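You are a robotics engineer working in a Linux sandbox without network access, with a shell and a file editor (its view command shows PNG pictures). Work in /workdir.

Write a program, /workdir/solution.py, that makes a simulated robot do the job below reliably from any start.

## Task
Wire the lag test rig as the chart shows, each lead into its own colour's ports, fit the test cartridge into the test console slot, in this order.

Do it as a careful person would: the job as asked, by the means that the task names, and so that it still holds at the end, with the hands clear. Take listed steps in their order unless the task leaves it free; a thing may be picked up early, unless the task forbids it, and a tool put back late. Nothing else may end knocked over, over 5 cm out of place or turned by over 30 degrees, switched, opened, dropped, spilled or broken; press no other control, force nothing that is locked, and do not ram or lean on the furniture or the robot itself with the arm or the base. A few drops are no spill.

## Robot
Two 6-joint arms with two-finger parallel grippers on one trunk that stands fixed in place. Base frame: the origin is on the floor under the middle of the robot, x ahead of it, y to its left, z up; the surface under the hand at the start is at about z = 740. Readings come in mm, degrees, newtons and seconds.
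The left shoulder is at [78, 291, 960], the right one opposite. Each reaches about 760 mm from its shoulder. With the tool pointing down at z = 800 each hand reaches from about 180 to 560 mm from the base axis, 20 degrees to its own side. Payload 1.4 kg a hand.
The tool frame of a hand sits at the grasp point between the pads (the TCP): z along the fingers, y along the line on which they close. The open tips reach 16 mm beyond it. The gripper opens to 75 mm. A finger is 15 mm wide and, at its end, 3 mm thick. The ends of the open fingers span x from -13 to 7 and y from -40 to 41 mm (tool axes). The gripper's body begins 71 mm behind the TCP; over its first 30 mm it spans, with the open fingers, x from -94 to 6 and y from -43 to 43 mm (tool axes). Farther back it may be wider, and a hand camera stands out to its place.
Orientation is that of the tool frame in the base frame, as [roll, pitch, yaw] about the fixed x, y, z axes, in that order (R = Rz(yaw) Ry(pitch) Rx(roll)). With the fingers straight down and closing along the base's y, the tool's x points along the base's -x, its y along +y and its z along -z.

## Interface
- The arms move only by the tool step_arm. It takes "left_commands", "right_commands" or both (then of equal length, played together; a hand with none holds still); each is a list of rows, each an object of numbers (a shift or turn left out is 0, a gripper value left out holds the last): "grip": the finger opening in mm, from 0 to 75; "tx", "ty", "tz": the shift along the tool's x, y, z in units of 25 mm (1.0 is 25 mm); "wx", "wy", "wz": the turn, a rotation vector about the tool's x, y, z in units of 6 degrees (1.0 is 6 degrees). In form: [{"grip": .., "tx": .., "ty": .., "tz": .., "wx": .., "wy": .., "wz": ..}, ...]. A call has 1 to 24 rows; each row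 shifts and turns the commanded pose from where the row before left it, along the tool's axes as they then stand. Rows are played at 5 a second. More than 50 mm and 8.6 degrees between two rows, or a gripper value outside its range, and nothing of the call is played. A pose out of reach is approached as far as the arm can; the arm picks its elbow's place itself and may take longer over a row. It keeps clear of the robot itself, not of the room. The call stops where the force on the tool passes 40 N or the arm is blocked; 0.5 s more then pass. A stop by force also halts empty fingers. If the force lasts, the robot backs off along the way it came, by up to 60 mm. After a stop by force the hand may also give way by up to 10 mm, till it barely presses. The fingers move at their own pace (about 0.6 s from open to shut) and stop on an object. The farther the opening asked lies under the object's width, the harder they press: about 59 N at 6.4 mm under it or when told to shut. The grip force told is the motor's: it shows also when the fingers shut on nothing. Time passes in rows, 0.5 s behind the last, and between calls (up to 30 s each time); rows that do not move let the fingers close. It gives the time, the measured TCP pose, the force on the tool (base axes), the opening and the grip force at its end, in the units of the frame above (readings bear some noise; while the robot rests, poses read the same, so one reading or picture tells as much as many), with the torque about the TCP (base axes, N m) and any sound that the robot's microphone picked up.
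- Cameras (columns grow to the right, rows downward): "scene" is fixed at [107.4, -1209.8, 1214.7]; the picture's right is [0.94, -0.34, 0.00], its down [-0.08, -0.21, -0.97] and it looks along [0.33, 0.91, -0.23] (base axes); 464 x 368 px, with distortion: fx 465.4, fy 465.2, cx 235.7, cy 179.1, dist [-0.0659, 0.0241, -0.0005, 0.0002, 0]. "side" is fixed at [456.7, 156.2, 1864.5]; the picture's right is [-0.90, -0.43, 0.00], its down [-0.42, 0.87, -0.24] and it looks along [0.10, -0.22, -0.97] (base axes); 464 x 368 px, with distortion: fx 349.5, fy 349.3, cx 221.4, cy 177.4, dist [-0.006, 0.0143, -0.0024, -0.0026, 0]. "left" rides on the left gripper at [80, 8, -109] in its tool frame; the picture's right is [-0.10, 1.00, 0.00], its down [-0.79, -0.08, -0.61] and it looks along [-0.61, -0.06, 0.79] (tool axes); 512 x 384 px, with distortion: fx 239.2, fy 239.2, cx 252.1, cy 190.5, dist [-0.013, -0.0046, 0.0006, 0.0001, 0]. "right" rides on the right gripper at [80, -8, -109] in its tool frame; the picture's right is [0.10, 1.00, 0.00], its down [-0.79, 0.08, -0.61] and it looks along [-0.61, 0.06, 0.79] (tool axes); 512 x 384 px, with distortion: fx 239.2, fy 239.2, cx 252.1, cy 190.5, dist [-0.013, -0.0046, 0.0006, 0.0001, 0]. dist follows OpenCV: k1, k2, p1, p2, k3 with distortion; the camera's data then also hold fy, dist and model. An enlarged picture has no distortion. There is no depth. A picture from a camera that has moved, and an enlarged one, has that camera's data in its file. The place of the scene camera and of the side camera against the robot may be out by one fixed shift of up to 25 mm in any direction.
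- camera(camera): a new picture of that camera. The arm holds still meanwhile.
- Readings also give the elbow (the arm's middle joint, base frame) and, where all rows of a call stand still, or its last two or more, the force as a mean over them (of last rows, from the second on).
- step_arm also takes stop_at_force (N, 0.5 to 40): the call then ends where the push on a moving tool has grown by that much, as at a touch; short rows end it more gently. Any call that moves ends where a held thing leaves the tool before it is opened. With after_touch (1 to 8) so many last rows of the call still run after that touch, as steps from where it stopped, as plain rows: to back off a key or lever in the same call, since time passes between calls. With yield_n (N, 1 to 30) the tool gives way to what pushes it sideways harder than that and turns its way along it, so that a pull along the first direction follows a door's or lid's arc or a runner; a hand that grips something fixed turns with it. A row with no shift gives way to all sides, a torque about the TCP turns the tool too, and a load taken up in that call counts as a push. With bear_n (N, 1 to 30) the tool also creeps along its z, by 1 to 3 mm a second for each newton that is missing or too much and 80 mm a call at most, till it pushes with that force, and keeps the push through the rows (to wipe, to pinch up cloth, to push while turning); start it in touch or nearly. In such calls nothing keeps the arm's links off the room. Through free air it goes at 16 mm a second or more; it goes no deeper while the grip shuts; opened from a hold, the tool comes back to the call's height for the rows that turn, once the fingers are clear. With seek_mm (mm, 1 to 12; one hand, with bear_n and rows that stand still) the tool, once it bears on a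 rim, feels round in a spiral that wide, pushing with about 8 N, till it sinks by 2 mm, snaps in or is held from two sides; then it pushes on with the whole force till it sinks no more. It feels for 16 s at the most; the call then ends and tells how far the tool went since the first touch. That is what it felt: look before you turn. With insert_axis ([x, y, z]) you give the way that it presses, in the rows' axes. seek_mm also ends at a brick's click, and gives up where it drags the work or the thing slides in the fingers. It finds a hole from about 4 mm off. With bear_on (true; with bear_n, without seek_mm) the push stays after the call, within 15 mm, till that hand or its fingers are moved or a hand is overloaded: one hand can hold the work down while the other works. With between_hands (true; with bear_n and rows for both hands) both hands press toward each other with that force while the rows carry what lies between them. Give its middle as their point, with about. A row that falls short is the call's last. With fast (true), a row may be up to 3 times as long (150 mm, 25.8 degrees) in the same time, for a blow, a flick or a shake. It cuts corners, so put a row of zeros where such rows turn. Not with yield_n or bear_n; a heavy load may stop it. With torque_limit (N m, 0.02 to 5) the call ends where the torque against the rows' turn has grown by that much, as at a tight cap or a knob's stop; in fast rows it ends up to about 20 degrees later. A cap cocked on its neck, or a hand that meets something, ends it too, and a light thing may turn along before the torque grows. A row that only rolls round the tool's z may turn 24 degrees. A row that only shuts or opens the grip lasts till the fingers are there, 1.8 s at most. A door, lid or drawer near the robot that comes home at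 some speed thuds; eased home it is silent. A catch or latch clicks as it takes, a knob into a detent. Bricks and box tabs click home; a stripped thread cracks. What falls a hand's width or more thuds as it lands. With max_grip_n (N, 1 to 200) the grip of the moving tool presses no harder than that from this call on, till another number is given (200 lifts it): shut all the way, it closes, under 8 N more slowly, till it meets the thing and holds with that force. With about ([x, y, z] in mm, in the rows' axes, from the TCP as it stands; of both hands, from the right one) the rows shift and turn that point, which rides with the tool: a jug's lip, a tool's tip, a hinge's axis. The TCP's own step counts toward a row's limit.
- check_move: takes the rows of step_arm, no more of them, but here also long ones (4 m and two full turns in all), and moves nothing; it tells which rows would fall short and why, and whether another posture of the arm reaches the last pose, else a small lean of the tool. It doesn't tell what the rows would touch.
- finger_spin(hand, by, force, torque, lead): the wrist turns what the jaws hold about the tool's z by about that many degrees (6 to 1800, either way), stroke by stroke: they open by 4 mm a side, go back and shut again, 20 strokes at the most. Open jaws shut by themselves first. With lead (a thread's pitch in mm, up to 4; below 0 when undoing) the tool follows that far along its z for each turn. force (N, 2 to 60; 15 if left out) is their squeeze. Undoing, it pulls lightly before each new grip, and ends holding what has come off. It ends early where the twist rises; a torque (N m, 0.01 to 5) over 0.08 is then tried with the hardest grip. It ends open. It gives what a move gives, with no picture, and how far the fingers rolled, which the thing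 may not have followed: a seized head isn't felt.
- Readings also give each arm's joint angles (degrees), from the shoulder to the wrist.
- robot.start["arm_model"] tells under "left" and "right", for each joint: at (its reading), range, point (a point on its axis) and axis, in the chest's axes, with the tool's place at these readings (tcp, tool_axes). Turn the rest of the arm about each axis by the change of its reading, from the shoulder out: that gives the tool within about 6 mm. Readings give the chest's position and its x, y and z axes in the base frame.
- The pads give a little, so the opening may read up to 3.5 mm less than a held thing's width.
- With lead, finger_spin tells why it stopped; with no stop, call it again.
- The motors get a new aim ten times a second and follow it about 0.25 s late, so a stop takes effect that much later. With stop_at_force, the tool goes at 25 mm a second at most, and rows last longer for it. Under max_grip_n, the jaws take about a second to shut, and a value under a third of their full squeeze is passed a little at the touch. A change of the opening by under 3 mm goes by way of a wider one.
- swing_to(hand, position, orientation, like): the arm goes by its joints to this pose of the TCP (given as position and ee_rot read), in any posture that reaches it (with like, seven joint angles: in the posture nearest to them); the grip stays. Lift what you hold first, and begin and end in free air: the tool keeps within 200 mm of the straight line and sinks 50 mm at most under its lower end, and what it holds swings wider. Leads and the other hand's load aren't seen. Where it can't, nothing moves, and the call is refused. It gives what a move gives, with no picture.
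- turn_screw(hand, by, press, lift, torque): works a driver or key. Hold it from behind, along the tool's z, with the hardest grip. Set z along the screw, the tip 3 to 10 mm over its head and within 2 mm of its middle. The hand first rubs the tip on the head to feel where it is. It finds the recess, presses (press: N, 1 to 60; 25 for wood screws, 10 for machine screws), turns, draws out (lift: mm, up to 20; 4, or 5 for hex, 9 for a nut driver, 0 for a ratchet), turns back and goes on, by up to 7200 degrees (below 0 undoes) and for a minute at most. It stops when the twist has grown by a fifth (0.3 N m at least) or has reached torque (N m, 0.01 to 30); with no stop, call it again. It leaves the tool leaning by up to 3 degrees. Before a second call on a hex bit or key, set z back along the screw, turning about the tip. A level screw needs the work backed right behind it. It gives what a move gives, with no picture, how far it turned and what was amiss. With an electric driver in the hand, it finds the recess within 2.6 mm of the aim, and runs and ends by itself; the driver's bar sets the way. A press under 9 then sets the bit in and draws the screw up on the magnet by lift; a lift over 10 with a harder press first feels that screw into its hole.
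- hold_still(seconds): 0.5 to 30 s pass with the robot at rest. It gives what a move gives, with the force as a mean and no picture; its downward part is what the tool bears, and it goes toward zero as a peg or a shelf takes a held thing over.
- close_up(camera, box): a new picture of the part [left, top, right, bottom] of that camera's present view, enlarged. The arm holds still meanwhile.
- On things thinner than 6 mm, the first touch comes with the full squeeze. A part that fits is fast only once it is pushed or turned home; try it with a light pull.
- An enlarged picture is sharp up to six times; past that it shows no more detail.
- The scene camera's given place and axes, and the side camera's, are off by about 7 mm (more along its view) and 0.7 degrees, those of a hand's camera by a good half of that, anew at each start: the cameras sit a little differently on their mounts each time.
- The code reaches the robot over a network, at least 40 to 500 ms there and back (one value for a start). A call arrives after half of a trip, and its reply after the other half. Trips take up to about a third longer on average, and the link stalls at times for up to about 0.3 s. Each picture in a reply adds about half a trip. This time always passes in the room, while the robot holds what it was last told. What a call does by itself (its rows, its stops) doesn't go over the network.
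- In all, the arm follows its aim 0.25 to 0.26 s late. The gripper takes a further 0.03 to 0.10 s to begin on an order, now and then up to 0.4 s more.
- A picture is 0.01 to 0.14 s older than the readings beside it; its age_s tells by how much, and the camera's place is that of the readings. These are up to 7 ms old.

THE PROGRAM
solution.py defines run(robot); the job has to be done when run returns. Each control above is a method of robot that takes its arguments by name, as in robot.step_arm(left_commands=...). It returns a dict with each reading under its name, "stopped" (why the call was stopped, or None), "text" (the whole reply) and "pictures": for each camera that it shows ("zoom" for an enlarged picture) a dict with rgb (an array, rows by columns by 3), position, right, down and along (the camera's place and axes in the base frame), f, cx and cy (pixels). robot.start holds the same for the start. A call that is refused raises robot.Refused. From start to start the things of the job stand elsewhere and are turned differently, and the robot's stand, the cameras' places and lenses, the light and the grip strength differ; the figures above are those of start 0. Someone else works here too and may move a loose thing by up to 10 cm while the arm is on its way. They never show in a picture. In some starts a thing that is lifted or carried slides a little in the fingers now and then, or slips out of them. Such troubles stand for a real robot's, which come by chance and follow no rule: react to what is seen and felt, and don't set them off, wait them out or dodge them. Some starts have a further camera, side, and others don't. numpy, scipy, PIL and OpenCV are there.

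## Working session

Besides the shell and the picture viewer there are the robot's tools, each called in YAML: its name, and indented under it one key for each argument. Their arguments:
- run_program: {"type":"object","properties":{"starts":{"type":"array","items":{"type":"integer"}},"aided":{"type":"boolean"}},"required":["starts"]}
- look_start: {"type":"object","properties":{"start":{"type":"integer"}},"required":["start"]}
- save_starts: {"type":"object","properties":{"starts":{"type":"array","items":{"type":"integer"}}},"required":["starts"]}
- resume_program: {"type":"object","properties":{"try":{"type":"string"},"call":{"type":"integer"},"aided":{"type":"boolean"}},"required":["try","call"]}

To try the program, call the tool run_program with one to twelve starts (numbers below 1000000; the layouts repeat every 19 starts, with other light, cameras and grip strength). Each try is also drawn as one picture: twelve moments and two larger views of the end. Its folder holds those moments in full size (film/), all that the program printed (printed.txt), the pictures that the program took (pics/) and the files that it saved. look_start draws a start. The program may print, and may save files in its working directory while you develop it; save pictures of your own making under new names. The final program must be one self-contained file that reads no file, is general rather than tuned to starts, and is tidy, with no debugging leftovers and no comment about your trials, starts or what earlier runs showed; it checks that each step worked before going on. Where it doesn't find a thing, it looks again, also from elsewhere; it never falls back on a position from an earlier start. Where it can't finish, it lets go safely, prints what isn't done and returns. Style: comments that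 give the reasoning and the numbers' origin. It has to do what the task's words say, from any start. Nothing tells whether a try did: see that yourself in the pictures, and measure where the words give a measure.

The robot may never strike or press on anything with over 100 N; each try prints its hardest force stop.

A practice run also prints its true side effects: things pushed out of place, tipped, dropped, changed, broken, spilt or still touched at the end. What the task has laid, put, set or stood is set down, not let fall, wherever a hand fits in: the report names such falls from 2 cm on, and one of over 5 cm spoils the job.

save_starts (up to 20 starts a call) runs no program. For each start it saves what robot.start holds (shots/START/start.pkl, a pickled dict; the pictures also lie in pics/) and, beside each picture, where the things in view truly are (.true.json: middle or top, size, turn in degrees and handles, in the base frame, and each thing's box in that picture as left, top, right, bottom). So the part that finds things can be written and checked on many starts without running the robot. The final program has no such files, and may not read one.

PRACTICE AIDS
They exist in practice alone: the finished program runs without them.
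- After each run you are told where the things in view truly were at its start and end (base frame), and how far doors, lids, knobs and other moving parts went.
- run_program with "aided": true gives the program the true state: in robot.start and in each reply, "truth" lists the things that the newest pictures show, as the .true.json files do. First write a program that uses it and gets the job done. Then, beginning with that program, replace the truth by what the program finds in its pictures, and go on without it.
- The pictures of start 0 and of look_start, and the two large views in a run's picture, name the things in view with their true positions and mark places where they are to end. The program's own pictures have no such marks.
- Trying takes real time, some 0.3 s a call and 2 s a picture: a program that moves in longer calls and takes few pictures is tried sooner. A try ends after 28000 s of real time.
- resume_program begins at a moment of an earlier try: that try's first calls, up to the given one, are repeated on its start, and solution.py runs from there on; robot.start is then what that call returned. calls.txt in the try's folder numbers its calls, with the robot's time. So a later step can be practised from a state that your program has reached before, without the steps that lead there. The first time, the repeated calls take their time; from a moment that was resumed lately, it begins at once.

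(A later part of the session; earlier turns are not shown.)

View /workdir/tmp/a.png

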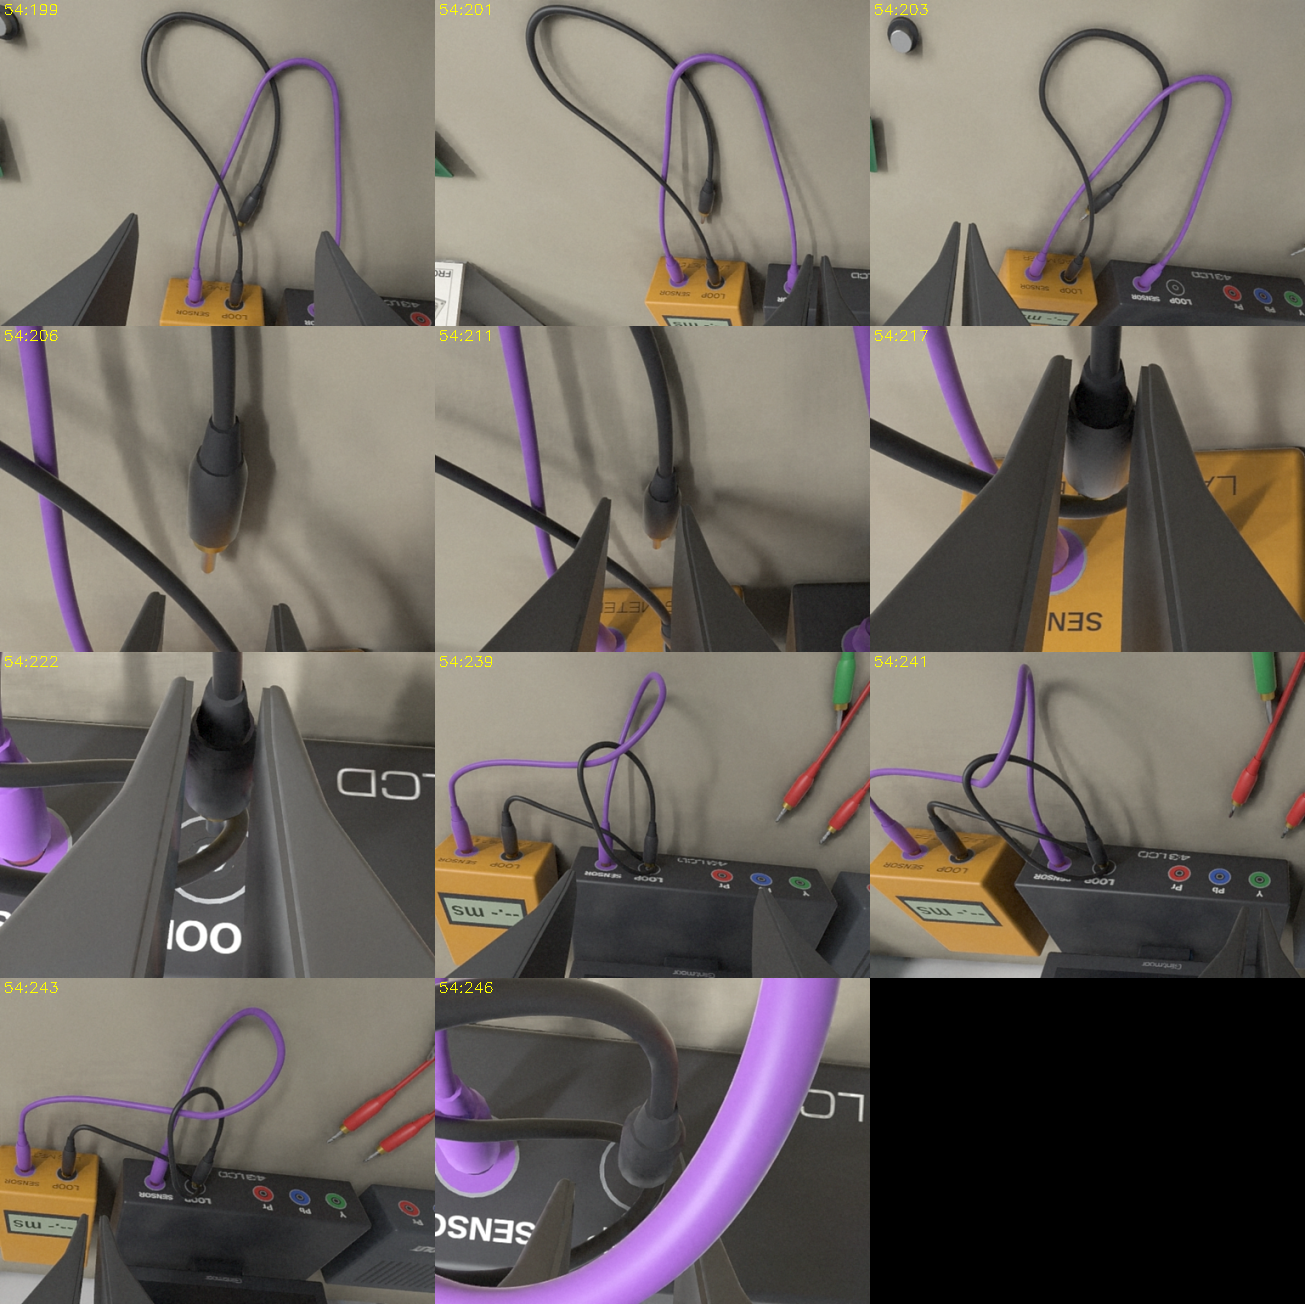

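```bash
cd /workdir && cat src/n_grasp.py src/h_scene.py src/f_plug.py
```

```text
# ------------------------------------------------------------------------------ planning a grasp
# back: how far behind the pin's tip; point (tool frame) goes on target; entry: where the shut
# fingers go down first, to part the raised cables; direct: the plug can be put in from this hold.
Grasp = collections.namedtuple("Grasp", "cost arm back point target axes width opening entry direct")


def worst(values):
    """The third largest value, so that a stray point or two don't count."""
    return np.sort(np.r_[0, 0, 0, values])[-3]


class LeadEnd:
    """One plug with the first stretch of its cable, and everything else that lies around it."""

    def __init__(self, place, scene, colour, plug, loose=()):
        self.place, self.rig, self.colour, self.plug = place, place.rig, colour, plug
        points, colours = scene.cables
        view = scene.pictures[0]
        self.line = trace(plug, points[colours == colour], view.eye, self.rig.bench)
        for other in loose:                     # their pins have no colour to be found by
            pin = other[:3] + patch(range(18), (-1, 1)) @ plug_axes(*other[3:]).T
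            points, colours = np.vstack([points, pin]), np.r_[colours, ["metal"] * len(pin)]
        distance, back = cKDTree(self.line * [1, 1, 0.5]).query(points * [1, 1, 0.5])
        # A cable's height is unsure, so this end's is also told by its place in the first picture.
        seen = cKDTree(view.project(self.line[52:])).query(view.project(points))[0] / view.scale(plug[:3])
        own = (colours == colour) & ((distance < np.where(back < 52, 7.5, 4)) | (seen < 4))
        own |= (back < 19) & (distance < 4.5)
        self.others, self.colours = points[~own], colours[~own]
        for index in place.plugged:
            if norm(self.rig.port(index) - self.line[7]) > 12:
                self.others = np.vstack([self.others, place.plugged_line(index)])
                self.colours = np.r_[self.colours, [PORTS[index][0]] * len(place.plugged_line(index))]

    def top(self, points, within):
        """The height of the highest other cable near these points, or the bench's."""
        return self.rig.bench + worst(self.others[plan_distance(self.others, points) < within, 2] - self.rig.bench)

    def crowding(self, target, yaw, pitch, top, opening):
        """What other cables cost a grasp of something whose top is that far over target, and its entry.

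        Low ones must lie outside the open fingers. Raised ones can be pushed aside, the less easily
        the nearer they are to their ports.
        """
        ahead, aside, up = ((self.others - target) @ rot(yaw * Z)).T
        height, (rear, front) = up + PLUG_RADIUS, np.tan(np.radians([pitch, 41 - pitch]))
        swept = (height > 0.5) & (ahead > -8 - rear * height) & (ahead < 11 + front * height) & (abs(aside) < 45)
        outside = opening / 2 + 3 + 0.15 * height + 1
        cost, high = 3 * worst(ramp(outside - abs(aside), -2, 3)[swept & (up < top + 3.5)]), swept & (up >= top + 3.5)
        if not worst((outside + 3 - abs(aside))[high]):
            return cost, None
        entries, aside = np.arange(-26, 27, 2.0)[:, None], aside[high]
        pushed = np.maximum(outside[high] - np.sign(aside - entries) * aside, 0)
        stiffness = 1 + 4 * ramp(self.rig.local(self.others[high])[:, 0], -70, -35)
        costs = [3 * worst(ramp(abs(aside - entry), 10, 4.5)) + worst(push * stiffness) / 50 + abs(entry[0]) / 200
                 for entry, push in zip(entries, pushed)]
        entry = entries[np.argmin(costs)] * level(yaw + 90) + (top + 1.5 + PLUG_RADIUS) * Z
        return cost + min(costs), target + entry

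    def winding(self, back, index):
        """The cost of carrying the plug over a wired cable that it passes under close behind the fingers."""
        distance, along = cKDTree(self.line[:, :2]).query(self.others[:, :2])
        over = (distance < 3) & (along > back) & (self.others[:, 2] > self.line[along, 2] + 2)
        costs = []
        for point, colour, at in zip(self.others[over], self.colours[over], along[over]):
            ports = [self.rig.port(i) for i in ports_of(colour) if i in self.place.plugged]
            if ports:
                across = np.cross(Z, min(ports, key=lambda port: norm(port - point)) - point)
                sides = (np.array([self.line[back], self.rig.port(index)]) - point) @ unit(across)
                costs.append(ramp(-sides[0] * np.sign(sides[1]), -2, 4) * ramp(at - back, 110, 30))
        return 1.5 * worst(costs)

    def grasps(self, index, backs, postures, tried):
        """The grasps at those places behind the tip, for either arm, with what they cost so far."""
        able = {arm: self.place.serves(arm, index) for arm in self.rig.arms}
        for back in backs:
            spot, yaw = self.line[back], heading(self.line[back - 6] - self.line[back + 6])
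            radius = np.interp(back - 7, [37.4, 41.5, 51.4], [PLUG_RADIUS, 4.3, CABLE_RADIUS])
            base = self.winding(back, index) + 0.012 * abs(back - HOLD_AT)
            gaps, height = [(4, 4), (1.7, 4), (4, 1.7), (2, 2)], max(spot[2] - self.rig.bench, PLUG_RADIUS)
            if radius < 4:                      # a cable's place is less sure: open wider, and go right down
                gaps, height = [(8, 8), (4, 4), (2, 6), (6, 2)], height if height > 22 else PLUG_RADIUS
            for (left, right), (pitch, turn, extra) in itertools.product(gaps, postures):
                target = np.r_[spot[:2], self.rig.bench + height] + (left - right) / 2 * level(yaw + 90)
                opening, fits = 2 * radius + left + right, not extra and 29 <= back <= 40
                pitch += fits * np.clip(self.plug[4] - np.clip(self.plug[4], -2, 2), -25, 12)
                cost, entry = self.crowding(target, yaw + turn, pitch, spot[2] + radius - target[2], opening)
                # Leaning fingers get at a thin cable with one corner only.
                cost += base + extra + 0.06 * max(8 - left - right, -2) + 0.02 * (pitch - 5) * (radius < 4)
                for arm in self.rig.arms:
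                    direct, far = fits and able[arm], arm is not self.place.nearer(self.rig.port(index))
                    stale = sum(0.45 * ramp(abs(back - old.back), 14, 2) + 0.1 * (old.arm is arm)
                                for old in tried if old.direct == direct)
                    yield Grasp(cost + stale + 0.9 * (not direct) + 0.1 * far, arm, back, pads(pitch), target,
                                hand_axes(pitch, yaw + turn), 2 * radius, opening, entry, direct)

    def best_grasp(self, index, tried=(), backs=(31, 34, 29, 37, 40, 24, 46, 60, 70, 80, 90, 100),
                   postures=((PITCH, 0, 0), (5, 0, 0.1), (15, 0, 0.1), (40, 0, 0.2), (PITCH, 180, 0.3), (5, 180, 0.3))):
        """The cheapest grasp that is in reach and leaves the hand room; None if there is none.

        A posture is pitch, turn and extra cost. Grasps like those tried before cost more.
        """
        best, reached = None, {}
        for grasp in sorted(self.grasps(index, backs, postures, tried), key=lambda grasp: grasp.cost):
            if best and best.cost <= grasp.cost:
                break
            p, r = putting(grasp.point, grasp.target, grasp.axes)
            key = (grasp.arm, grasp.back, r.tobytes())
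            if key not in reached:
                reached[key] = grasp.arm.reaches(p - 4 * X, r) and self.place.room(p, r, 10, index) > 3
            room = self.place.room(p, r, grasp.opening, index) if reached[key] else 0
            if room > 3:
                grasp = grasp._replace(cost=grasp.cost + 0.6 * ramp(room, 10, 3))
                best = grasp if not best or grasp.cost < best.cost else best
        return best

    def way_out(self, grasp):
        """The level shift that draws the part ahead of the fingers out from under other leads."""
        front, start = self.line[:grasp.back - 8:3], grasp.target if grasp.entry is None else grasp.entry
        above = self.others[self.others[:, 2] > front[:, 2].mean() + 2]
        shifts = grid(0 * X, -X, np.arange(0.0, 90, 6), Y, np.arange(-54.0, 55, 6)).reshape(-1, 3)
        shifts = shifts @ rot(heading(self.line[0] - self.line[grasp.back + 10]) * Z).T
        paths = start + (grasp.target + shifts - start)[:, None] * np.linspace(0, 1, 16)[:, None]
        covered = ramp(plan_distance(front + shifts[:, None], above), 10, 5).max(1)
        hit = ramp(plan_distance(paths, self.others[self.others[:, 2] > grasp.target[2] - 2]), 8, 3).max(1)
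        near_fronts = ramp(self.rig.local(front[0] + shifts)[:, 0], -14, -4) + (shifts[:, 0] > 1)
        p, r = grasp.arm.pose()
        order = np.argsort(norm(shifts) / 60 + 2.5 * covered + 1.5 * hit + 3 * near_fronts)
        return next(shift for shift in shifts[order] if not shift.any() or grasp.arm.reaches(p + shift, r, 6))

    def free_spot(self, index, grasp):
        """Where to lay the plug so that it can be taken directly, and the hand's pose for that."""
        rig, plug, spots = self.rig, self.plug, []
        other_ports = np.array([-at for other, (_, at) in enumerate(PORTS) if other != index])
        wired_end = [-PORTS[other][1] for other in ports_of(self.colour) if other in self.place.plugged]
        for x, y, share in itertools.product(range(-150, -75, 10), range(-126, 127, 7), (0, 0.5, 1)):
            y += rig.local(plug[:3])[1]
            spot = np.r_[rig.world([x, y, PLUG_RADIUS]), share * wrap(plug[3])]
            cost = (norm(spot[:3] - plug[:3]) + norm(spot[:3] - rig.port(index)) + 2 * abs(spot[3])) / 250
            cost += ramp(abs(other_ports - y).min(), 30, 10) * ramp(x, -120, -70) + 9 * (y > 10)
            # Close beside its wired end, the stiff cable pushes a plug forward again.
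            spots.append((cost + sum(ramp(abs(y - end), 150, 50) for end in wired_end), spot))
        bodies = np.array([spot[:3] + patch(range(0, 61, 6), [0]) @ rot(spot[3] * Z).T for _, spot in spots])
        crowded = 2.5 * ramp(plan_distance(bodies, self.others).min(1), 24, 6)
        helpers, options = [arm for arm in rig.arms if self.place.serves(arm, index)], []
        for cost, spot in sorted(((cost + more, spot) for (cost, spot), more in zip(spots, crowded)), key=lambda s: s[0]):
            if options and cost >= min(option[0] for option in options):
                break
            turn = rot((spot[3] - plug[3]) * Z)
            pose = putting(grasp.point, spot[:3] + turn @ (grasp.target - plug[:3]) * [1, 1, 0], turn @ grasp.axes)
            later = putting(PADS, spot[:3] + 5 * X, hand_axes(PITCH, spot[3]))
            if grasp.arm.reaches(*pose) and self.place.room(*pose, 22) > 8:
                options.append((cost + 3 * (not any(arm.reaches(*later) for arm in helpers)), spot, pose))
        if not options:
            raise Failed(f"there is no room to lay the {self.colour} plug")
        return min(options, key=lambda option: option[0])[1:]


# ------------------------------------------------------------------ the leads in three dimensions
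class Scene:
    """The leads about a point, from pictures of one hand's camera taken from different places.

    The leads are stiff: wired ones hang in the air, and so may a loose plug. One picture will do
    only while everything still lies on the bench.
    """

    def __init__(self, place, centre, pictures):
        self.plugged, self.centre, self.pictures = place.plugged, centre, pictures
        self.rig = rig = place.rig
        self.maps, self.bare = [], []           # by picture and colour: where it is, and surely is not
        rings = [rig.port(index) + 10 * CIRCLE for index in range(len(PORTS))]
        for picture in pictures:
            rig.align(picture, self.plugged)
            maps, clear = colour_maps(rig.balanced(picture), picture.focal[0] / 250), picture.clear(2)
            # The rings would pass for leads, and so would the dark or pale fronts for black or white.
            tops, fronts = (1 - picture.cover(rings + [rig.world(box_corners((-2, -690, z), (200, 50, 70)))], 0)
                            for z in (48, 0))
            seen = {colour: clear * (tops if colour in HUES else fronts) for colour in COLOURS}
            self.maps.append({colour: maps[colour] * seen[colour] for colour in COLOURS})
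            free = 1 - np.max(list(self.maps[-1].values()), 0)
            self.bare.append({colour: free * seen[colour] for colour in COLOURS})

    def shows(self, colour, points):
        """For a two-dimensional array of points: 1 where all pictures show that colour, -1 where none can."""
        return np.mean([picture.sample(picture.project(points), maps[colour] - bare[colour])
                        for picture, maps, bare in zip(self.pictures, self.maps, self.bare)], 0)

    def views(self, colour):
        """The pictures, each with a mask of what is not hidden by the fingers or another lead."""
        return [(picture, picture.clear(1) * (np.max([maps[c] for c in HUES if c != colour], 0) < 0.9))
                for picture, maps in zip(self.pictures, self.maps)]

    def loose_plugs(self, colour, least=1.7):
        """The plugs of that colour that are in no port, surest first.

        Plugs score 2.4, or about 1.8 under other leads; bundles of cable seldom pass 1.6.
        """
        rig, heights, found = self.rig, np.arange(0, 66, 1.5), []
        along = rig.local(self.centre)[1] + np.arange(-230, 230, 1.5)
        region = rig.world(grid(PLUG_RADIUS * Z, X, np.arange(-340, 30, 1.5), Y, along[along > -PORTS[-1][1] - 150]))
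        spread = [4, 4, 4, 8, 12] if len(self.pictures) > 1 else [4, 4, 1.5, 6, 3]
        wired = [piece for index in ports_of(colour) if index in self.plugged
                 for piece in plug_pieces(rig.port(index) + self.plugged[index] * X, rig.axes)]

        def body(plug):
            return plug[:3] + patch(range(20, 41, 4), (-4, 0, 4)) @ plug_axes(*plug[3:]).T

        for picture, maps in zip(self.pictures, self.maps):
            scale = picture.scale(self.centre)
            own = maps[colour] * (1 - picture.cover(wired, 2 * scale))
            # A cable across a plug cuts it in two; such gaps are bridged.
            across = cv2.dilate(np.max([maps[other] for other in COLOURS if other != colour], 0), disc(1.2 * scale))
            own = np.maximum(own, across * cv2.morphologyEx(own, cv2.MORPH_CLOSE, disc(8 * scale)))
            for score, plug in find_plugs(picture, own, maps["yellow"], region):
                # Slide it up the line of sight till the other pictures show it too.
                ray = (picture.eye - plug[:3]) / (picture.eye - plug[:3])[2]
                agreed = self.shows(colour, body(plug) + heights[:, None, None] * ray).mean(1)
                plug[:3] += heights[(agreed - heights / 300).argmax()] * ray
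                if agreed.max() > 0.2 and all(sure < 2.2 or norm(plug[:3] - other[:3]) > 9 for sure, other in found):
                    fit = Fit(self.views(colour), lying, plug_outline, plug, spread, 3)
                    score += fit.share() + self.shows(colour, body(fit.values)[None]).mean() / 2
                    log("  plug", colour, rig.local(fit.values[:3]), fit.values[3:], score, fit.share(), lvl=2)  # DEV
                    if score > least and fit.share() > least / 3.1 and not self.in_a_port(fit.values):
                        found.append((score, fit.values))
        plugs = [plug for _, plug in sorted(found, key=lambda item: -item[0])]
        return [plug for k, plug in enumerate(plugs)
                if all(norm((plug[:3] - other[:3]) @ plug_axes(*other[3:]) / [30, 9, 15]) > 1 for other in plugs[:k])]

    def in_a_port(self, plug):
        return any(norm((plug[:3] - self.rig.port(index) + 20 * X) / [12, 4, 5]) < 1 for index in range(len(PORTS)))

    def depth_in(self, index):
        """How deep a plug's pin is in that port; None if no plug of its colour shows there."""
        def place(_, values):
            return self.rig.port(index) + self.rig.axes @ values, self.rig.axes

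        def edges(picture, tip, axes):
            points, normals, parts = plug_outline(picture, tip, axes)
            return points[parts >= BODY], normals[parts >= BODY], parts[parts >= BODY]

        colour = PORTS[index][0]
        fit = max((Fit(self.views(colour), place, edges, [depth, 0, 0], [4, 0.7, 0.5], 2.5)
                   for depth in (PIN_LENGTH, 10, 6)), key=Fit.share)
        rear = self.rig.port(index) + grid(fit.values, -X, np.arange(30.0, 51), Y, np.array([-1.5, 1.5]))
        log("  port", index, fit.values, fit.share(), self.shows(colour, rear).mean(), lvl=2)  # DEV
        # A plug scores 1 or more, an empty port 0.4 at most.
        return fit.values[0] if fit.share() + self.shows(colour, rear).mean() / 2 > 0.72 else None

    def cables(self):
        """Points on all leads but for the wired plugs, and each one's colour.

        A point belongs to a lead if all three pictures show its colour there, or two do and it is
        hidden in the third. On each of the first picture's lines of sight the best match is taken.
        """
        x, y, _ = self.rig.local(self.centre)
        plan = grid(y * Y, X, np.arange(x - 130, min(x + 140, 0), 2), Y, np.arange(-160.0, 160, 2))
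        feet, heights, eye = self.rig.world(plan.reshape(-1, 1, 3)), np.arange(1.5, 66, 1.5), self.pictures[0].eye
        points = feet + heights[:, None] * (eye - feet) / (eye[2] - self.rig.bench)
        pixels, found = [picture.project(points) for picture in self.pictures], []
        for colour in COLOURS:
            match = -heights / 300              # in doubt, a cable lies low
            for picture, maps, bare, at in zip(self.pictures, self.maps, self.bare, pixels):
                own = sum(share * cv2.GaussianBlur(maps[colour], (0, 0), blur * picture.scale(self.centre))
                          for share, blur in ((0.85, 1.0), (0.3, 4.0)))
                match = match + np.maximum(picture.sample(at, own), 0.45 * (1 - picture.sample(at, bare[colour])))
            best = points[range(len(points)), match.argmax(1)][match.max(1) > 2.1]
            for index in set(ports_of(colour)) & set(self.plugged):
                best = best[np.any(abs(best - self.rig.port(index))[:, :2] > [40, 14], axis=1)]
            found.append(best)
        return np.vstack(found), np.repeat(COLOURS, list(map(len, found)))


def trace(plug, cable, eye, bench):
    """A lead's middle line, by the millimetre from the plug's tip back, given points of its cable.

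    Their heights are unsure, but the stiff cable starts at the plug's slope and only slowly levels
    out; so they are slid to that height along their lines of sight from the eye.
    """
    tip, axes = lying(None, plug)
    line, way = list(tip - np.arange(52)[:, None] * axes[:, 0]), -axes[:, 0]
    while len(line) < 120:
        end = np.maximum(line[-1] + 4 * way * [1, 1, 0.85], [-np.inf, -np.inf, bench + CABLE_RADIUS])
        slid = eye + (cable - eye) * (end[2] - eye[2]) / (cable[:, 2:] - eye[2])
        weights = (norm(slid - end) < 4.5) / (1 + (norm(slid - cable) / 8) ** 2)
        step = unit(end + weights @ (slid - end) / (2 * weights.sum() + 1e-6) - line[-1])
        line += list(line[-1] + np.arange(1, 5)[:, None] * step)
        way = unit(way + step)
    return np.array(line)


# ---------------------------------------------------------------------------------------- plugs
# A plug as (distance behind the pin's tip, radius): pin, gold collar, body, strain relief.
PIN, COLLAR, BODY, RELIEF = range(4)
PIN_LENGTH, PLUG_RADIUS, CABLE_RADIUS = 14.0, 5.8, 2.5
PLUG = [[(0, 0.3), (0.55, 1.05), (1.8, 1.63), (14, 1.63)],
        [(14, 4.1), (17.7, 4.1)],
        [(17.7, 5.1), (18.8, 5.8), (37.4, 5.8), (41.5, 4.57)],
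        [(41.5, 4.0), (51.4, 2.76)]]
CIRCLE = np.array([[0, np.cos(a), np.sin(a)] for a in np.radians(np.arange(0, 360, 10))])
PLUG_PIECES = [np.vstack([radius * CIRCLE - back * X for back, radius in part]) for part in PLUG]
# The fingers' front edges slope by 41 degrees. Raised by this pitch, and holding the body this far
# behind the pin's tip, they pass a casing's upper edge by 4 mm when the plug is home.
PITCH, HOLD_AT = 28.0, 31.0
FINGERTIP = np.array([5.2, 0, 14.7])
LEVEL_IN_HAND = hand_axes(PITCH).T              # a level plug's axes in the tool frame


def pads(pitch):
    """The middle of the pads' line on a plug's body, when the fingertips touch the bench."""
    return FINGERTIP + hand_axes(pitch).T @ [3.5, 0, PLUG_RADIUS]


PADS = pads(PITCH)


def plug_axes(yaw, rise=0.0):
    return rot(yaw * Z) @ rot(-rise * Y)


def plug_pieces(tip, axes):
    return [tip + piece @ axes.T for piece in PLUG_PIECES]


def plug_outline(picture, tip, axes):
    return outline(picture, plug_pieces(tip, axes), 3.0)


def lying(_, values):
    """Tip and axes of a plug from: the place where it is to be held (3), heading, rise."""
    axes = plug_axes(*values[3:])
    return values[:3] + HOLD_AT * axes[:, 0], axes


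def in_hand(values):
    """Tip and axes, in the tool frame, of a plug that lies that far off the intended hold."""
    tip, axes = lying(None, values)
    return PADS + LEVEL_IN_HAND @ tip, LEVEL_IN_HAND @ axes


def held(picture, values):
    tip, axes = in_hand(values)
    return picture.from_tool(tip), picture.tool @ axes


def patch(backs, sides):
    """Level points that far behind a plug's tip and to its sides, from where it is to be held."""
    return np.array([(HOLD_AT - back, side, 0) for back in backs for side in sides], float)


def find_plugs(picture, own, gold, region):
    """Rough poses (as for lying) of plugs in a colour's map among a level grid of points, best first.

    A plug is a thick piece of its colour with bare flanks, the cable behind and gold ahead.
    """
    thick = cv2.GaussianBlur(picture.sample(picture.project(region), own), (0, 0), 2)
    thick -= cv2.GaussianBlur(thick, (0, 0), 9)
    spots = region[thick > max(0.25, np.sort(thick, None)[-600])]
    if not len(spots):
        return []
    yaws = np.arange(-180, 180, 7.5)
    turns = np.array([rot(yaw * Z) for yaw in yaws])

    def mean(image, backs, sides):
        points = spots[:, None, None] + patch(backs, sides) @ turns.transpose(0, 2, 1)
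        values = picture.sample(picture.project(points.reshape(len(spots), -1, 3)), image)
        return values.reshape(points.shape[:3]).mean(2)

    flanks = [mean(own, (20, 28, 36, 44), [side]) for side in (-9, 9)]
    score = (0.7 * mean(own, (20, 25, 30, 35, 38), (-4.5, -3, 3, 4.5)) + 0.3 * mean(own, (43, 48, 54, 60), [0])
             - 0.3 * np.maximum(*flanks) - 0.7 * np.minimum(*flanks)
             - 0.3 * mean(own, (2, 7, 11), (-3, 0, 3)) + 0.1 * mean(gold, (14, 16), (-2, 0, 2)))
    found = []
    while score.max() > 0.55 and len(found) < 4:
        spot, turn = np.unravel_index(score.argmax(), score.shape)
        found.append((score.max(), np.r_[spots[spot], yaws[turn], 0]))
        offset = (spots - spots[spot]) @ turns[turn]
        score[(abs(offset[:, 0]) < 22) & (abs(offset[:, 1]) < 8)] = 0
    return found
```

```bash
cd /workdir && cat src/m_job.py src/c_picture.py; cat dev/state.py; cat dev/t48.py
```

```text
# ------------------------------------------------------------------ getting about at the bench
class Workplace:
    """Both arms, what is known of the things on the bench, and safe ways to move and look."""

    def __init__(self, robot):
        self.robot = robot
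        self.left, self.right = Arm(robot, "left"), Arm(robot, "right")
        self.rig = Rig([self.left, self.right])
        self.plugged = {}                       # by port: how deep a plug's pin is in it
        self.cartridge = None                   # position and heading, where it last stood
        self.working = self.left                # the one arm that is not parked
        for arm in self.rig.arms:
            self.rig.learn_bench_colour(Picture(robot.start["pictures"][arm.side], arm))

    def look(self, arm):
        return Picture(self.robot.camera(camera=arm.side)["pictures"][arm.side], arm)

    def preview(self, arm):
        """The geometry of the picture that the hand's camera would give now."""
        p, r = arm.forward(arm.q)[:2]
        right, down, along = (r @ arm.mount_axes).T
        return Picture(dict(self.robot.start["pictures"][arm.side], position=p + r @ arm.mount,
                            right=right, down=down, along=along), arm)

    def zoom(self, arm, point, times):
        view = self.preview(arm)
        half = view.size / times / 2
        middle = np.clip(view.project(point), half, view.size - half)
        box = [int(round(v)) for v in np.r_[middle - half, middle + half]]
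        return Picture(self.robot.close_up(camera=arm.side, box=box)["pictures"]["zoom"], arm)

    def park(self, arm):
        """Up, then before its own shoulder. The right hand goes farther out, to leave the left one
        room; on the left there are shelves."""
        p, r = arm.pose()
        arm.move((np.array([np.clip(p[0], 290, 440), p[1], max(p[2], 900)]), r),
                 (np.array([280, 275 if arm is self.left else -420, 980.0]), hand_axes(5)), step=45)

    def use(self, arm):
        if self.working is not arm or not arm.in_step:
            self.park(self.working)
            self.working = arm
        if not arm.in_step:
            arm.get_in_step()

    def travel(self, arm, pose, grip=None):
        """To the pose by way of a height at which the fingertips pass over cartridge and casings."""
        self.use(arm)
        over = [(np.r_[p[:2], max(p[2], self.rig.bench + 105)], r) for p, r in (arm.pose(), pose)]
        low = pose[0][2] < self.rig.bench + 105
        arm.move(*over, grip=grip, step=40, rest=1 if low else 3, insist=not low)
        if low:
            arm.move(pose, step=16, rest=3)

    def let_go(self, arm):
        p, r = arm.pose()
        if self.rig.local(p)[0] < 15:
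            arm.grip(min(arm.gap + 10, 75))
            arm.shift([-6, 0, 30], [-16, 0, 70], step=20, rest=1)
        else:                                   # over the slot the hand can rise only by leaning more
            arm.grip(50)
            arm.move((p + 45 * Z, rot(-6 * Y) @ r), (p + [-70, 0, 60], rot(-6 * Y) @ r), step=12)

    def has_cartridge(self, arm):
        return arm.squeezing and THICKNESS - 3 < arm.gap < THICKNESS + 2

    def draw_back(self):
        """Stop pressing, set down a plug unless it sticks in a port, and rise. The cartridge is kept."""
        arm = self.working
        arm.ease_to(arm.at_rest)
        at = self.rig.local(arm.where(PADS))
        if self.has_cartridge(arm):
            arm.shift([-4, 0, np.clip(150 - at[2], 0, 20)], step=8)
        elif at[2] < 90 or at[0] > 15 or arm.squeezing:
            if arm.squeezing and arm.gap > 0.4 and at[0] < 4 - HOLD_AT:
                back = -max(0, at[0] + 80) * X
                arm.shift(back, back + (PLUG_RADIUS + 2 - at[2]) * Z, step=6)
            self.let_go(arm)

    def attempt(self, step, *arguments, tries=1):
        """Do a step, drawing back whenever it fails; returns whether it worked."""
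        for _ in range(tries):
            try:
                step(*arguments)
                return True
            except Failed as trouble:
                print(f"{step.__name__}: {trouble}")
                log("FAILED", step.__name__, trouble)  # DEV
            for _ in range(2):
                with contextlib.suppress(Failed):
                    self.draw_back()
                    break
        return False

    def plugged_line(self, index):
        return self.rig.port(index) - np.arange(4.0, 54 - self.plugged[index], 1.5)[:, None] * self.rig.axes[:, 0]

    def home_pose(self, index, hold, depth=PIN_LENGTH):
        tip, axes = in_hand(hold)
        return putting(tip, self.rig.port(index) + depth * self.rig.axes[:, 0], self.rig.axes @ axes.T)

    def serves(self, arm, index, hold=np.zeros(5)):
        """Whether the arm reaches the port with 12 mm to spare, which it needs for pressing."""
        own_side = arm.sign * self.rig.port(index)[1] > 0
        return arm.reaches(*self.home_pose(index, hold, PIN_LENGTH + 12), leeway=12 * own_side)

    def room(self, p, r, gap, port=None):
        """The hand's distance, in that pose, from rig, shelf post, cartridge and wired plugs but that port's."""
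        rig = self.rig
        along = rig.local(p)[1] + np.arange(-140.0, 140, 2)
        screen = grid(58 * X, Y, np.arange(-560.0, -320, 20), Z, np.arange(70.0, 241, 10))
        post = grid(100 * Y, X, np.arange(-390.0, -300, 20), Z, np.arange(0.0, 400, 20))    # at the bench's corner
        things = [(rig.world(grid(0 * X, Y, along[(along > -680) & (along < 46)], Z, np.array([2, 28, 54.0]))), 0),
                  (rig.world(screen), 0), (rig.world(post), 0)]
        things += [(self.plugged_line(index), 5) for index in self.plugged if index != port]
        if self.cartridge is not None:
            origin, axes = standing(None, self.cartridge)
            things.append((grid(origin, axes[:, 0], np.linspace(-37, 37, 12), Z, np.linspace(8, 58, 8)), 12))
        points = [points.reshape(-1, 3) for points, _ in things]
        radii = np.repeat([radius for _, radius in things], list(map(len, points)))
        return (hand_clearance((np.vstack(points) - p) @ r, gap) - radii).min()

    def face(self, arm, point, distance, yaw=0.0, tilt=18, aside=0.0):
        """Bring the camera that far from a point, as near that tilt as it gets; returns the tilt, or None.

        The point is kept 17 degrees off the tool's z, in the part of the view above the fingertips.
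        What lies beyond it shows between the wide open fingers, or from aside past the shut ones.
        """
        for tilt in sorted(range(2, 65, 4), key=lambda other: abs(other - tilt - 1)):
            axes = hand_axes(tilt - 17, yaw)
            pose = putting(arm.mount + distance * rot(-17 * Y) @ Z, point + aside * Y, axes)
            if arm.reaches(*pose) and self.room(*pose, 75) > 10:
                self.travel(arm, pose, grip=75 if abs(aside) < 50 else 4)
                return tilt
        return None

    def look_around(self, point):
        """A scene from three places: steeply, then more aslant from either side."""
        arm = self.nearer(point)
        tilt = self.face(arm, point - 20 * X, 270) or 32
        pictures = [self.zoom(arm, point, 1.8)]
        left = np.clip(20 - self.rig.local(point)[1], 0, 100)       # the shelves stand past the console
        for aside in (left, left - 200)[::-arm.sign]:
            self.face(arm, point - 20 * X, 270, tilt=min(tilt + 14, 46), aside=aside)
            pictures.append(self.zoom(arm, point, 1.8))
        return Scene(self, point, pictures)

    def nearer(self, point):
        """The arm on that side; about the middle, the one that is at work anyway."""
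        return self.left if point[1] + 30 * self.working.sign > 0 else self.right

    def middle(self, arm):
        """The middle, along the rig, of the seven ports on that arm's side."""
        return -320 + 177 * arm.sign

    def survey(self, arm):
        """Calibrate the arm by looking at the rings in various postures."""
        rig = self.rig
        self.use(arm)
        for x, y, z in [(380, 170, 880), (400, 70, 870), (350, 220, 890), (440, 140, 880)]:
            arm.move((np.array([x, 20 + arm.sign * y, z], float), hand_axes(32)), grip=4, step=45, rest=3)
            picture = self.look(arm)
            seen = rig.sight(picture, search=True)
            log("first", arm.side, seen, rig.pose)  # DEV
            if len(seen) >= 5:
                break
        else:
            raise Failed(f"the {arm.side} camera does not find the rig's ports")
        # Before the fronts, outward from the middle, above the bench, pitch, heading outward.
        for x, y, z, pitch, yaw in [(120, -100, 130, 20, 25), (90, -160, 100, 30, -10),
                                    (190, -40, 200, 15, 0), (90, 60, 120, 22, 10),
                                    (110, 110, 130, 32, -30), (170, 50, 120, 25, -55)]:
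            arm.move((rig.world([-x, self.middle(arm) + arm.sign * y, z]),
                      hand_axes(pitch, arm.sign * yaw)), step=45, rest=3)
            seen = rig.sight(self.look(arm), search=True)
            log("survey", arm.side, seen, rig.pose)  # DEV
        self.see_fingers(arm)

    def see_fingers(self, arm):
        """Fix the camera's place on the hand by the fingertips, seen against the bench."""
        def place(picture, values):
            return picture.from_tool(values[:3]), picture.tool @ rot(values[3] * Z)

        def edges(picture, origin, axes):
            pieces = [origin + piece @ axes.T for piece in finger_pieces(picture.gap, FINGER[:2])]
            points, normals, parts = outline(picture, pieces, 3.0)
            near_tip = (points - origin) @ axes[:, 2] > -9
            return points[near_tip], normals[near_tip], parts[near_tip]

        for y in (0, -60, 60):
            arm.move((self.rig.world([-190, self.middle(arm) + y, 150]), hand_axes(5)), grip=44, step=45, rest=4)
            picture = self.zoom(arm, self.preview(arm).from_tool(5 * Z), 5)
            view = [(picture, np.ones(picture.rgb.shape[:2], np.float32))]
            fit = max((Fit(view, place, edges, [x, y, 0, 0], [3, 3, 3, 1], 2)
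                       for x in (-3, 0, 3) for y in (-2, 0, 2)), key=Fit.share)
            log("fingers", fit.values, fit.share())  # DEV
            if fit.share() > 0.7:
                origin, axes = place(picture, fit.values)
                corners = box_corners((5, -22, -10), (5, 22, 14))[:4]
                self.rig.add(picture, corners, picture.project(origin + corners @ axes.T), 1.0, True)
                log("errors", arm.errors, self.rig.pose)  # DEV
                return
        raise Failed(f"the {arm.side} camera does not make out the fingers")

    def spot_cartridge(self, picture):
        """Note where the cartridge stands, if the picture shows its label."""
        rough = find_label(picture, self.rig.balanced(picture), self.rig.bench)
        if rough is None:
            return False
        fit = Fit([(picture, picture.clear(2))], standing, cartridge_outline, rough, [4, 4, 0.5, 6], 4)
        log("cartridge", self.rig.local(fit.values[:3]), fit.values[3], fit.share(0), fit.share(1))  # DEV
        if fit.share() > 0.5:
            self.cartridge = fit.values
        return fit.share() > 0.5

    def find_cartridge(self):
        """Look where it last stood, or else before the console; then from other sides and all round."""
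        middle = [-150, 20, 0] if self.cartridge is None else self.rig.local(self.cartridge[:3])
        for x, y, yaw in [(0, 0, 70), (0, 0, 0), (0, -20, -50), (-100, -20, 45), (0, -130, -60), (90, -30, 30)]:
            point = self.rig.world(np.clip(middle + np.array([x, y, 45]), [-280, -600, 45], [-80, 50, 45]))
            if self.face(self.left, point, 270, yaw, 30) and self.spot_cartridge(self.zoom(self.left, point, 1.7)):
                return
        raise Failed("the cartridge is not to be seen")


# ------------------------------------------------------------------------------------- pictures
def camera_axes(data):
    return orthonormal(np.array([data["right"], data["down"], data["along"]], float).T)


class Picture:
    """A hand camera's picture, with the arm's state when it was taken."""

    def __init__(self, data, arm):
        self.arm, self.gap = arm, arm.gap
        self.rgb = np.asarray(data["rgb"], np.float32)
        self.size = np.array(self.rgb.shape[1::-1])
        self.focal = np.array([data["f"], data.get("fy", data["f"])])
        self.centre = np.array([data["cx"], data["cy"]])
        self.dist = data.get("dist", np.zeros(5))
        # The camera's place is told more finely than the joint angles, so these are taken from it.
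        axes = camera_axes(data) @ arm.mount_axes.T
        q = arm.inverse(data["position"] - axes @ arm.mount, axes, arm.q)
        self.q = arm.q = arm.q if q is None else q
        self.torque = arm.motor_torque(self.q)
        self.wobble = np.zeros(6)               # joint errors of this picture alone
        self.place()

    def place(self):
        """Work out where hand and camera truly were, from the present calibration."""
        arm = self.arm
        self.true_q = self.q + arm.misreading(self.torque) + self.wobble
        tcp, self.tool, self.joint_axes, joint_points = arm.forward(self.true_q)
        self.tcp, self.joint_points = tcp + arm.base_shift, joint_points + arm.base_shift
        self.eye = self.tcp + self.tool @ (arm.mount + arm.errors[6:9])
        self.axes = self.tool @ rot(arm.errors[9:12]) @ arm.mount_axes

    def from_tool(self, points):
        return self.tcp + np.asarray(points, float) @ self.tool.T

    def to_tool(self, points):
        return (points - self.tcp) @ self.tool

    def project(self, points):
        local = (points - self.eye) @ self.axes
        x, y = np.moveaxis(local[..., :2] / np.maximum(local[..., 2:], 1.0), -1, 0)
        k1, k2, p1, p2, _ = self.dist
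        r2 = np.minimum(x * x + y * y, 2.5)     # past the picture's corner the lens model folds back
        near = r2 < 2.5
        radial = 1 + k1 * r2 + k2 * r2 * r2
        u = x * radial + near * (2 * p1 * x * y + p2 * (r2 + 2 * x * x))
        v = y * radial + near * (2 * p2 * x * y + p1 * (r2 + 2 * y * y))
        return np.stack([u, v], -1) * self.focal + self.centre

    def scale(self, point):
        """Pixels per mm at that point."""
        return self.focal[0] / max((point - self.eye) @ self.axes[:, 2], 1.0)

    def sample(self, pixels, image=None):
        """Values at a two-dimensional array of pixel places; zero outside the picture."""
        pixels = np.clip(pixels, -9, 9999).astype(np.float32)
        return cv2.remap(self.rgb if image is None else image, pixels, None, cv2.INTER_LINEAR)

    def cover(self, pieces, margin):
        """Mask of what convex pieces (corner points) hide, grown by margin pixels."""
        mask = np.zeros(self.rgb.shape[:2], np.uint8)
        for corners in pieces:
            hull = cv2.convexHull(np.clip(self.project(corners), -9999, 9999).round().astype(np.int32))
            cv2.fillConvexPoly(mask, hull, 1)
            cv2.polylines(mask, [hull], True, 1, 2 * int(margin) + 1)
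        return mask

    def clear(self, margin=1.0, also=()):
        """1 where the room is seen, 0 on the own gripper (grown by margin mm) and on `also`."""
        body = box_corners((-94, -48, -95), (6, 48, -62))
        pieces = [self.from_tool(piece) for piece in finger_pieces(self.gap) + [body]]
        mask = 1 - self.cover(pieces + list(also), margin * self.scale(self.tcp))
        mask[[0, -1]] = mask[:, [0, -1]] = 0
        return mask.astype(np.float32)


def disc(radius):
    return cv2.getStructuringElement(cv2.MORPH_ELLIPSE, (2 * round(radius) + 1,) * 2)


def hsv(rgb):
    return np.moveaxis(cv2.cvtColor(rgb.astype(np.float32), cv2.COLOR_RGB2HSV), -1, 0)


def hue_strength(rgb, wanted):
    """Saturation where a balanced pixel has that hue. Yellow is near the bench's, so it is narrow."""
    hue, saturation, value = hsv(rgb)
    width = 8 if wanted == HUES["yellow"] else 15
    return ramp(abs(wrap(hue - wanted)), 2 * width, width) * saturation * ramp(value, 0, 0.15)


def colour_maps(rgb, scale):
    """From 0 to 1, how much each pixel of a balanced picture looks like each lead, or the bench."""
    rgb = cv2.GaussianBlur(rgb.astype(np.float32), (0, 0), 0.6)
    ratio = rgb / BENCH_RGB
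    light = ratio.mean(-1) + 0.01
    cool = (ratio[..., 2] - ratio[..., 0]) / light      # 0 on the beige bench, 0.2 on white or grey
    plain = ramp(np.ptp(ratio, axis=-1) / light, 0.14, 0.08)
    # The light varies twofold across the bench, so brightness is judged against the bench nearby.
    nearby = [ndimage.uniform_filter(image, int(70 * scale)) + 1e-3 for image in (plain * light, plain)]
    light, saturation = light * nearby[1] / nearby[0], hsv(rgb)[1]
    maps = {colour: ramp(hue_strength(rgb, hue) - 0.12 * (colour == "yellow"), 0.18, 0.38)
            for colour, hue in HUES.items()}
    maps["white"] = ramp(cool, 0.05, 0.11) * ramp(saturation, 0.22, 0.14) * ramp(light, 0.95, 1.2)
    maps["black"] = ramp(saturation, 0.4, 0.25) * ramp(light - np.clip(cool, 0, 0.2), 0.4, 0.28)
    maps["bench"] = cv2.medianBlur((plain * ramp(light, 0.4, 0.6)).astype(np.float32), 5)
    return maps


def peaks(score, floor, spacing):
    """Index tuples of the local maxima above floor, best first."""
    found = np.argwhere((score > floor) & (score == ndimage.maximum_filter(score, spacing)))
    return sorted(map(tuple, found), key=lambda index: -score[index])


from util import *
class R: pass
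def state(d,calls,ck=None):
    """Wiring restored from the last checkpoint before the first call, and the pictures of those calls."""
    D=f'/workdir/runs/{d}';cks=sorted(int(x.split('_')[-1][:-4]) for x in glob.glob(D+'/ck_*.pkl'))
    ck=ck or max([c for c in cks if c<=min(calls)] or cks[:1])
    f=open(D+'/log.pkl','rb');r=R();r.start=pickle.load(f)[2];w=restore(r,f'{D}/ck_{ck}.pkl')[0];j=w.place;pics={}
    if min(calls)<ck:
        ck=0
        for a in j.rig.arms:a.command=(a.tcp.copy(),a.tool.copy())
    for n in range(1,max(calls)+1):
        try: name,k,rep,_=pickle.load(f)
        except EOFError: break
        if n<=ck: continue
        if name=='step_arm':
            for a in j.rig.arms:
                rows=k.get(a.side+'_commands')
                if rows:
                    p,A=a.command
                    for v in rows:
                        p=p+A@[25*v.get(x,0) for x in('tx','ty','tz')];A=A@rot([6*v.get(x,0) for x in('wx','wy','wz')])
                    a.command=(p,A);q0=np.array(rep[a.side+'_joint angles'])[JOINTS];q=a.inverse(p,A,q0)
                    if rep['stopped'] or q is None: q=q0;a.command=a.forward(q)[:2]
                    a.q_command=q;a.take(rep)
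        elif name in('camera','close_up') and n in calls:
            pics[n]=Picture(list(rep['pictures'].values())[0],getattr(j,k['camera']));pics[n].n=n
    return w,list(pics.values())
BGR=dict(yellow=(0,220,220),white=(255,255,255),green=(0,200,0),blue=(255,80,0),red=(0,0,255),black=(130,130,130),purple=(255,0,180))
def plan(scene,*lines,size=384):
    """top view and side view of the carved points"""
    im=np.zeros((size,512,3),np.uint8);pts,cols=scene.cables;c=scene.centre;rig=scene.rig
    def put(P,col):
        for p in np.array(P).reshape(-1,3):
            for u in(((p[1]-c[1])*1.15+190,(p[0]-c[0])*1.15+190),(400+(p[2]-rig.bench)*1.5,(p[0]-c[0])*1.15+190)):
                if 0<=u[0]<512 and 0<=u[1]<size: im[int(u[1]),int(u[0])]=col
    im[:,400]=60;im[:,442]=40;im[min(int((rig.pose[0]-c[0])*1.15+190),size-1)]=60
    for p,k in zip(pts,cols):put(p,BGR[k])
    for l in lines:put(l,(255,255,0))
    return im
def arounds(d):
    """call triples of all look_around pictures in a run"""
    f=open(f'/workdir/runs/{d}/log.pkl','rb');out=[];n=-1
    while True:
        try:name,k,rep,_=pickle.load(f)
        except EOFError:break
        n+=1
        if name=='close_up' and abs(k['box'][2]-k['box'][0]-512/1.8)<2: out.append(n)
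    return [tuple(out[i:i+3]) for i in range(0,len(out)-2,3)]
def scenes(d,only=None):
    """(wiring, pictures) for each look_around, in one pass through the log"""
    D=f'/workdir/runs/{d}';cks=sorted(int(x.split('_')[-1][:-4]) for x in glob.glob(D+'/ck_*.pkl'))
    f=open(D+'/log.pkl','rb');r=R();r.start=pickle.load(f)[2];w=None;n=0;pics=[]
    while True:
        if n in cks: w,col=restore(r,f'{D}/ck_{n}.pkl');j=w.place;pics=[];w.rig.pose[2]-=1.5*(d<'016')
        try: name,k,rep,_=pickle.load(f)
        except EOFError: break
        n+=1
        if w is None: continue
        if name=='step_arm':
            for a in j.rig.arms:
                rows=k.get(a.side+'_commands')
                if rows:
                    p,A=a.command
                    for v in rows:
                        p=p+A@[25*v.get(x,0) for x in('tx','ty','tz')];A=A@rot([6*v.get(x,0) for x in('wx','wy','wz')])
                    a.command=(p,A);q0=np.array(rep[a.side+'_joint angles'])[JOINTS];q=a.inverse(p,A,q0)
                    if rep['stopped'] or q is None: q=q0;a.command=a.forward(q)[:2]
                    a.q_command=q;a.take(rep)
        elif name=='close_up' and abs(k['box'][2]-k['box'][0]-512/1.8)<2:
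            data=list(rep['pictures'].values())[0];p=Picture(data,getattr(j,k['camera']));p.n=n;p.age=data.get('age_s');pics.append(p)
            if len(pics)==3:
                if not only or any(q.n in only for q in pics): yield w,col,pics
                pics=[]
                if only and n>max(only): return
def replay(d):
    """yields (call, arm, q before, joint commands per row, q after, reply) for each step_arm"""
    f=open(f'/workdir/runs/{d}/log.pkl','rb');r=R();r.start=pickle.load(f)[2];arms=[Arm(r,'left'),Arm(r,'right')];n=0
    while True:
        try: name,k,rep,_=pickle.load(f)
        except EOFError: break
        n+=1
        if name!='step_arm': continue
        for a in arms:
            rows=k.get(a.side+'_commands')
            if rows:
                p,A=a.command;q=a.q_command;qs=[q];q0=a.q
                for v in rows:
                    p=p+A@[25*v.get(x,0) for x in('tx','ty','tz')];A=A@rot([6*v.get(x,0) for x in('wx','wy','wz')])
                    q2=a.inverse(p,A,q);q=q if q2 is None else q2;qs.append(q)
                a.command=(p,A);a.q_command=q;a.take(rep)
                if rep['stopped']: a.q_command=a.q;a.command=a.forward(a.q)[:2]
                yield n,a,q0,np.array(qs),a.q,rep
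def centre(p,rig):
    ray=p.axes@np.r_[(p.size/2-p.centre)/p.focal,1];return p.eye+ray*(rig.bench+6-p.eye[2])/ray[2]
Arm.chest=np.array([0,0,960.])
from state import *
sol.LOG['lvl']=0
ims=[]
for d,n in zip(sys.argv[1::2],sys.argv[2::2]):
  d=d.replace('_','_start')
  for w,col,pics in scenes(d,[int(x) for x in n.split(',')]):
    j,rig=w.place,w.rig;s=Scene(j,centre(pics[0],rig),pics);L=[]
    for pl in s.loose_plugs(col)[:len(w.open_ports(col))]:
        e=LeadEnd(j,s,col,pl);g=e.best_grasp(w.open_ports(col)[0]);L.append(e.line);print(d,pics[0].n,rig.local(pl[:3]),pl[3:],g and (float(round(g.cost,2)),g.back,g.direct,float(g.opening),g.entry is not None),rig.local(e.line[100])[2].round())
    if L: ims+=[draw(p,p.project(np.vstack(L)[::3]),crop=(p.project(np.vstack(L).mean(0)),256),scale=1) for p in pics[::2]]
mont(ims,'/workdir/tmp/a.png',6,1)
```

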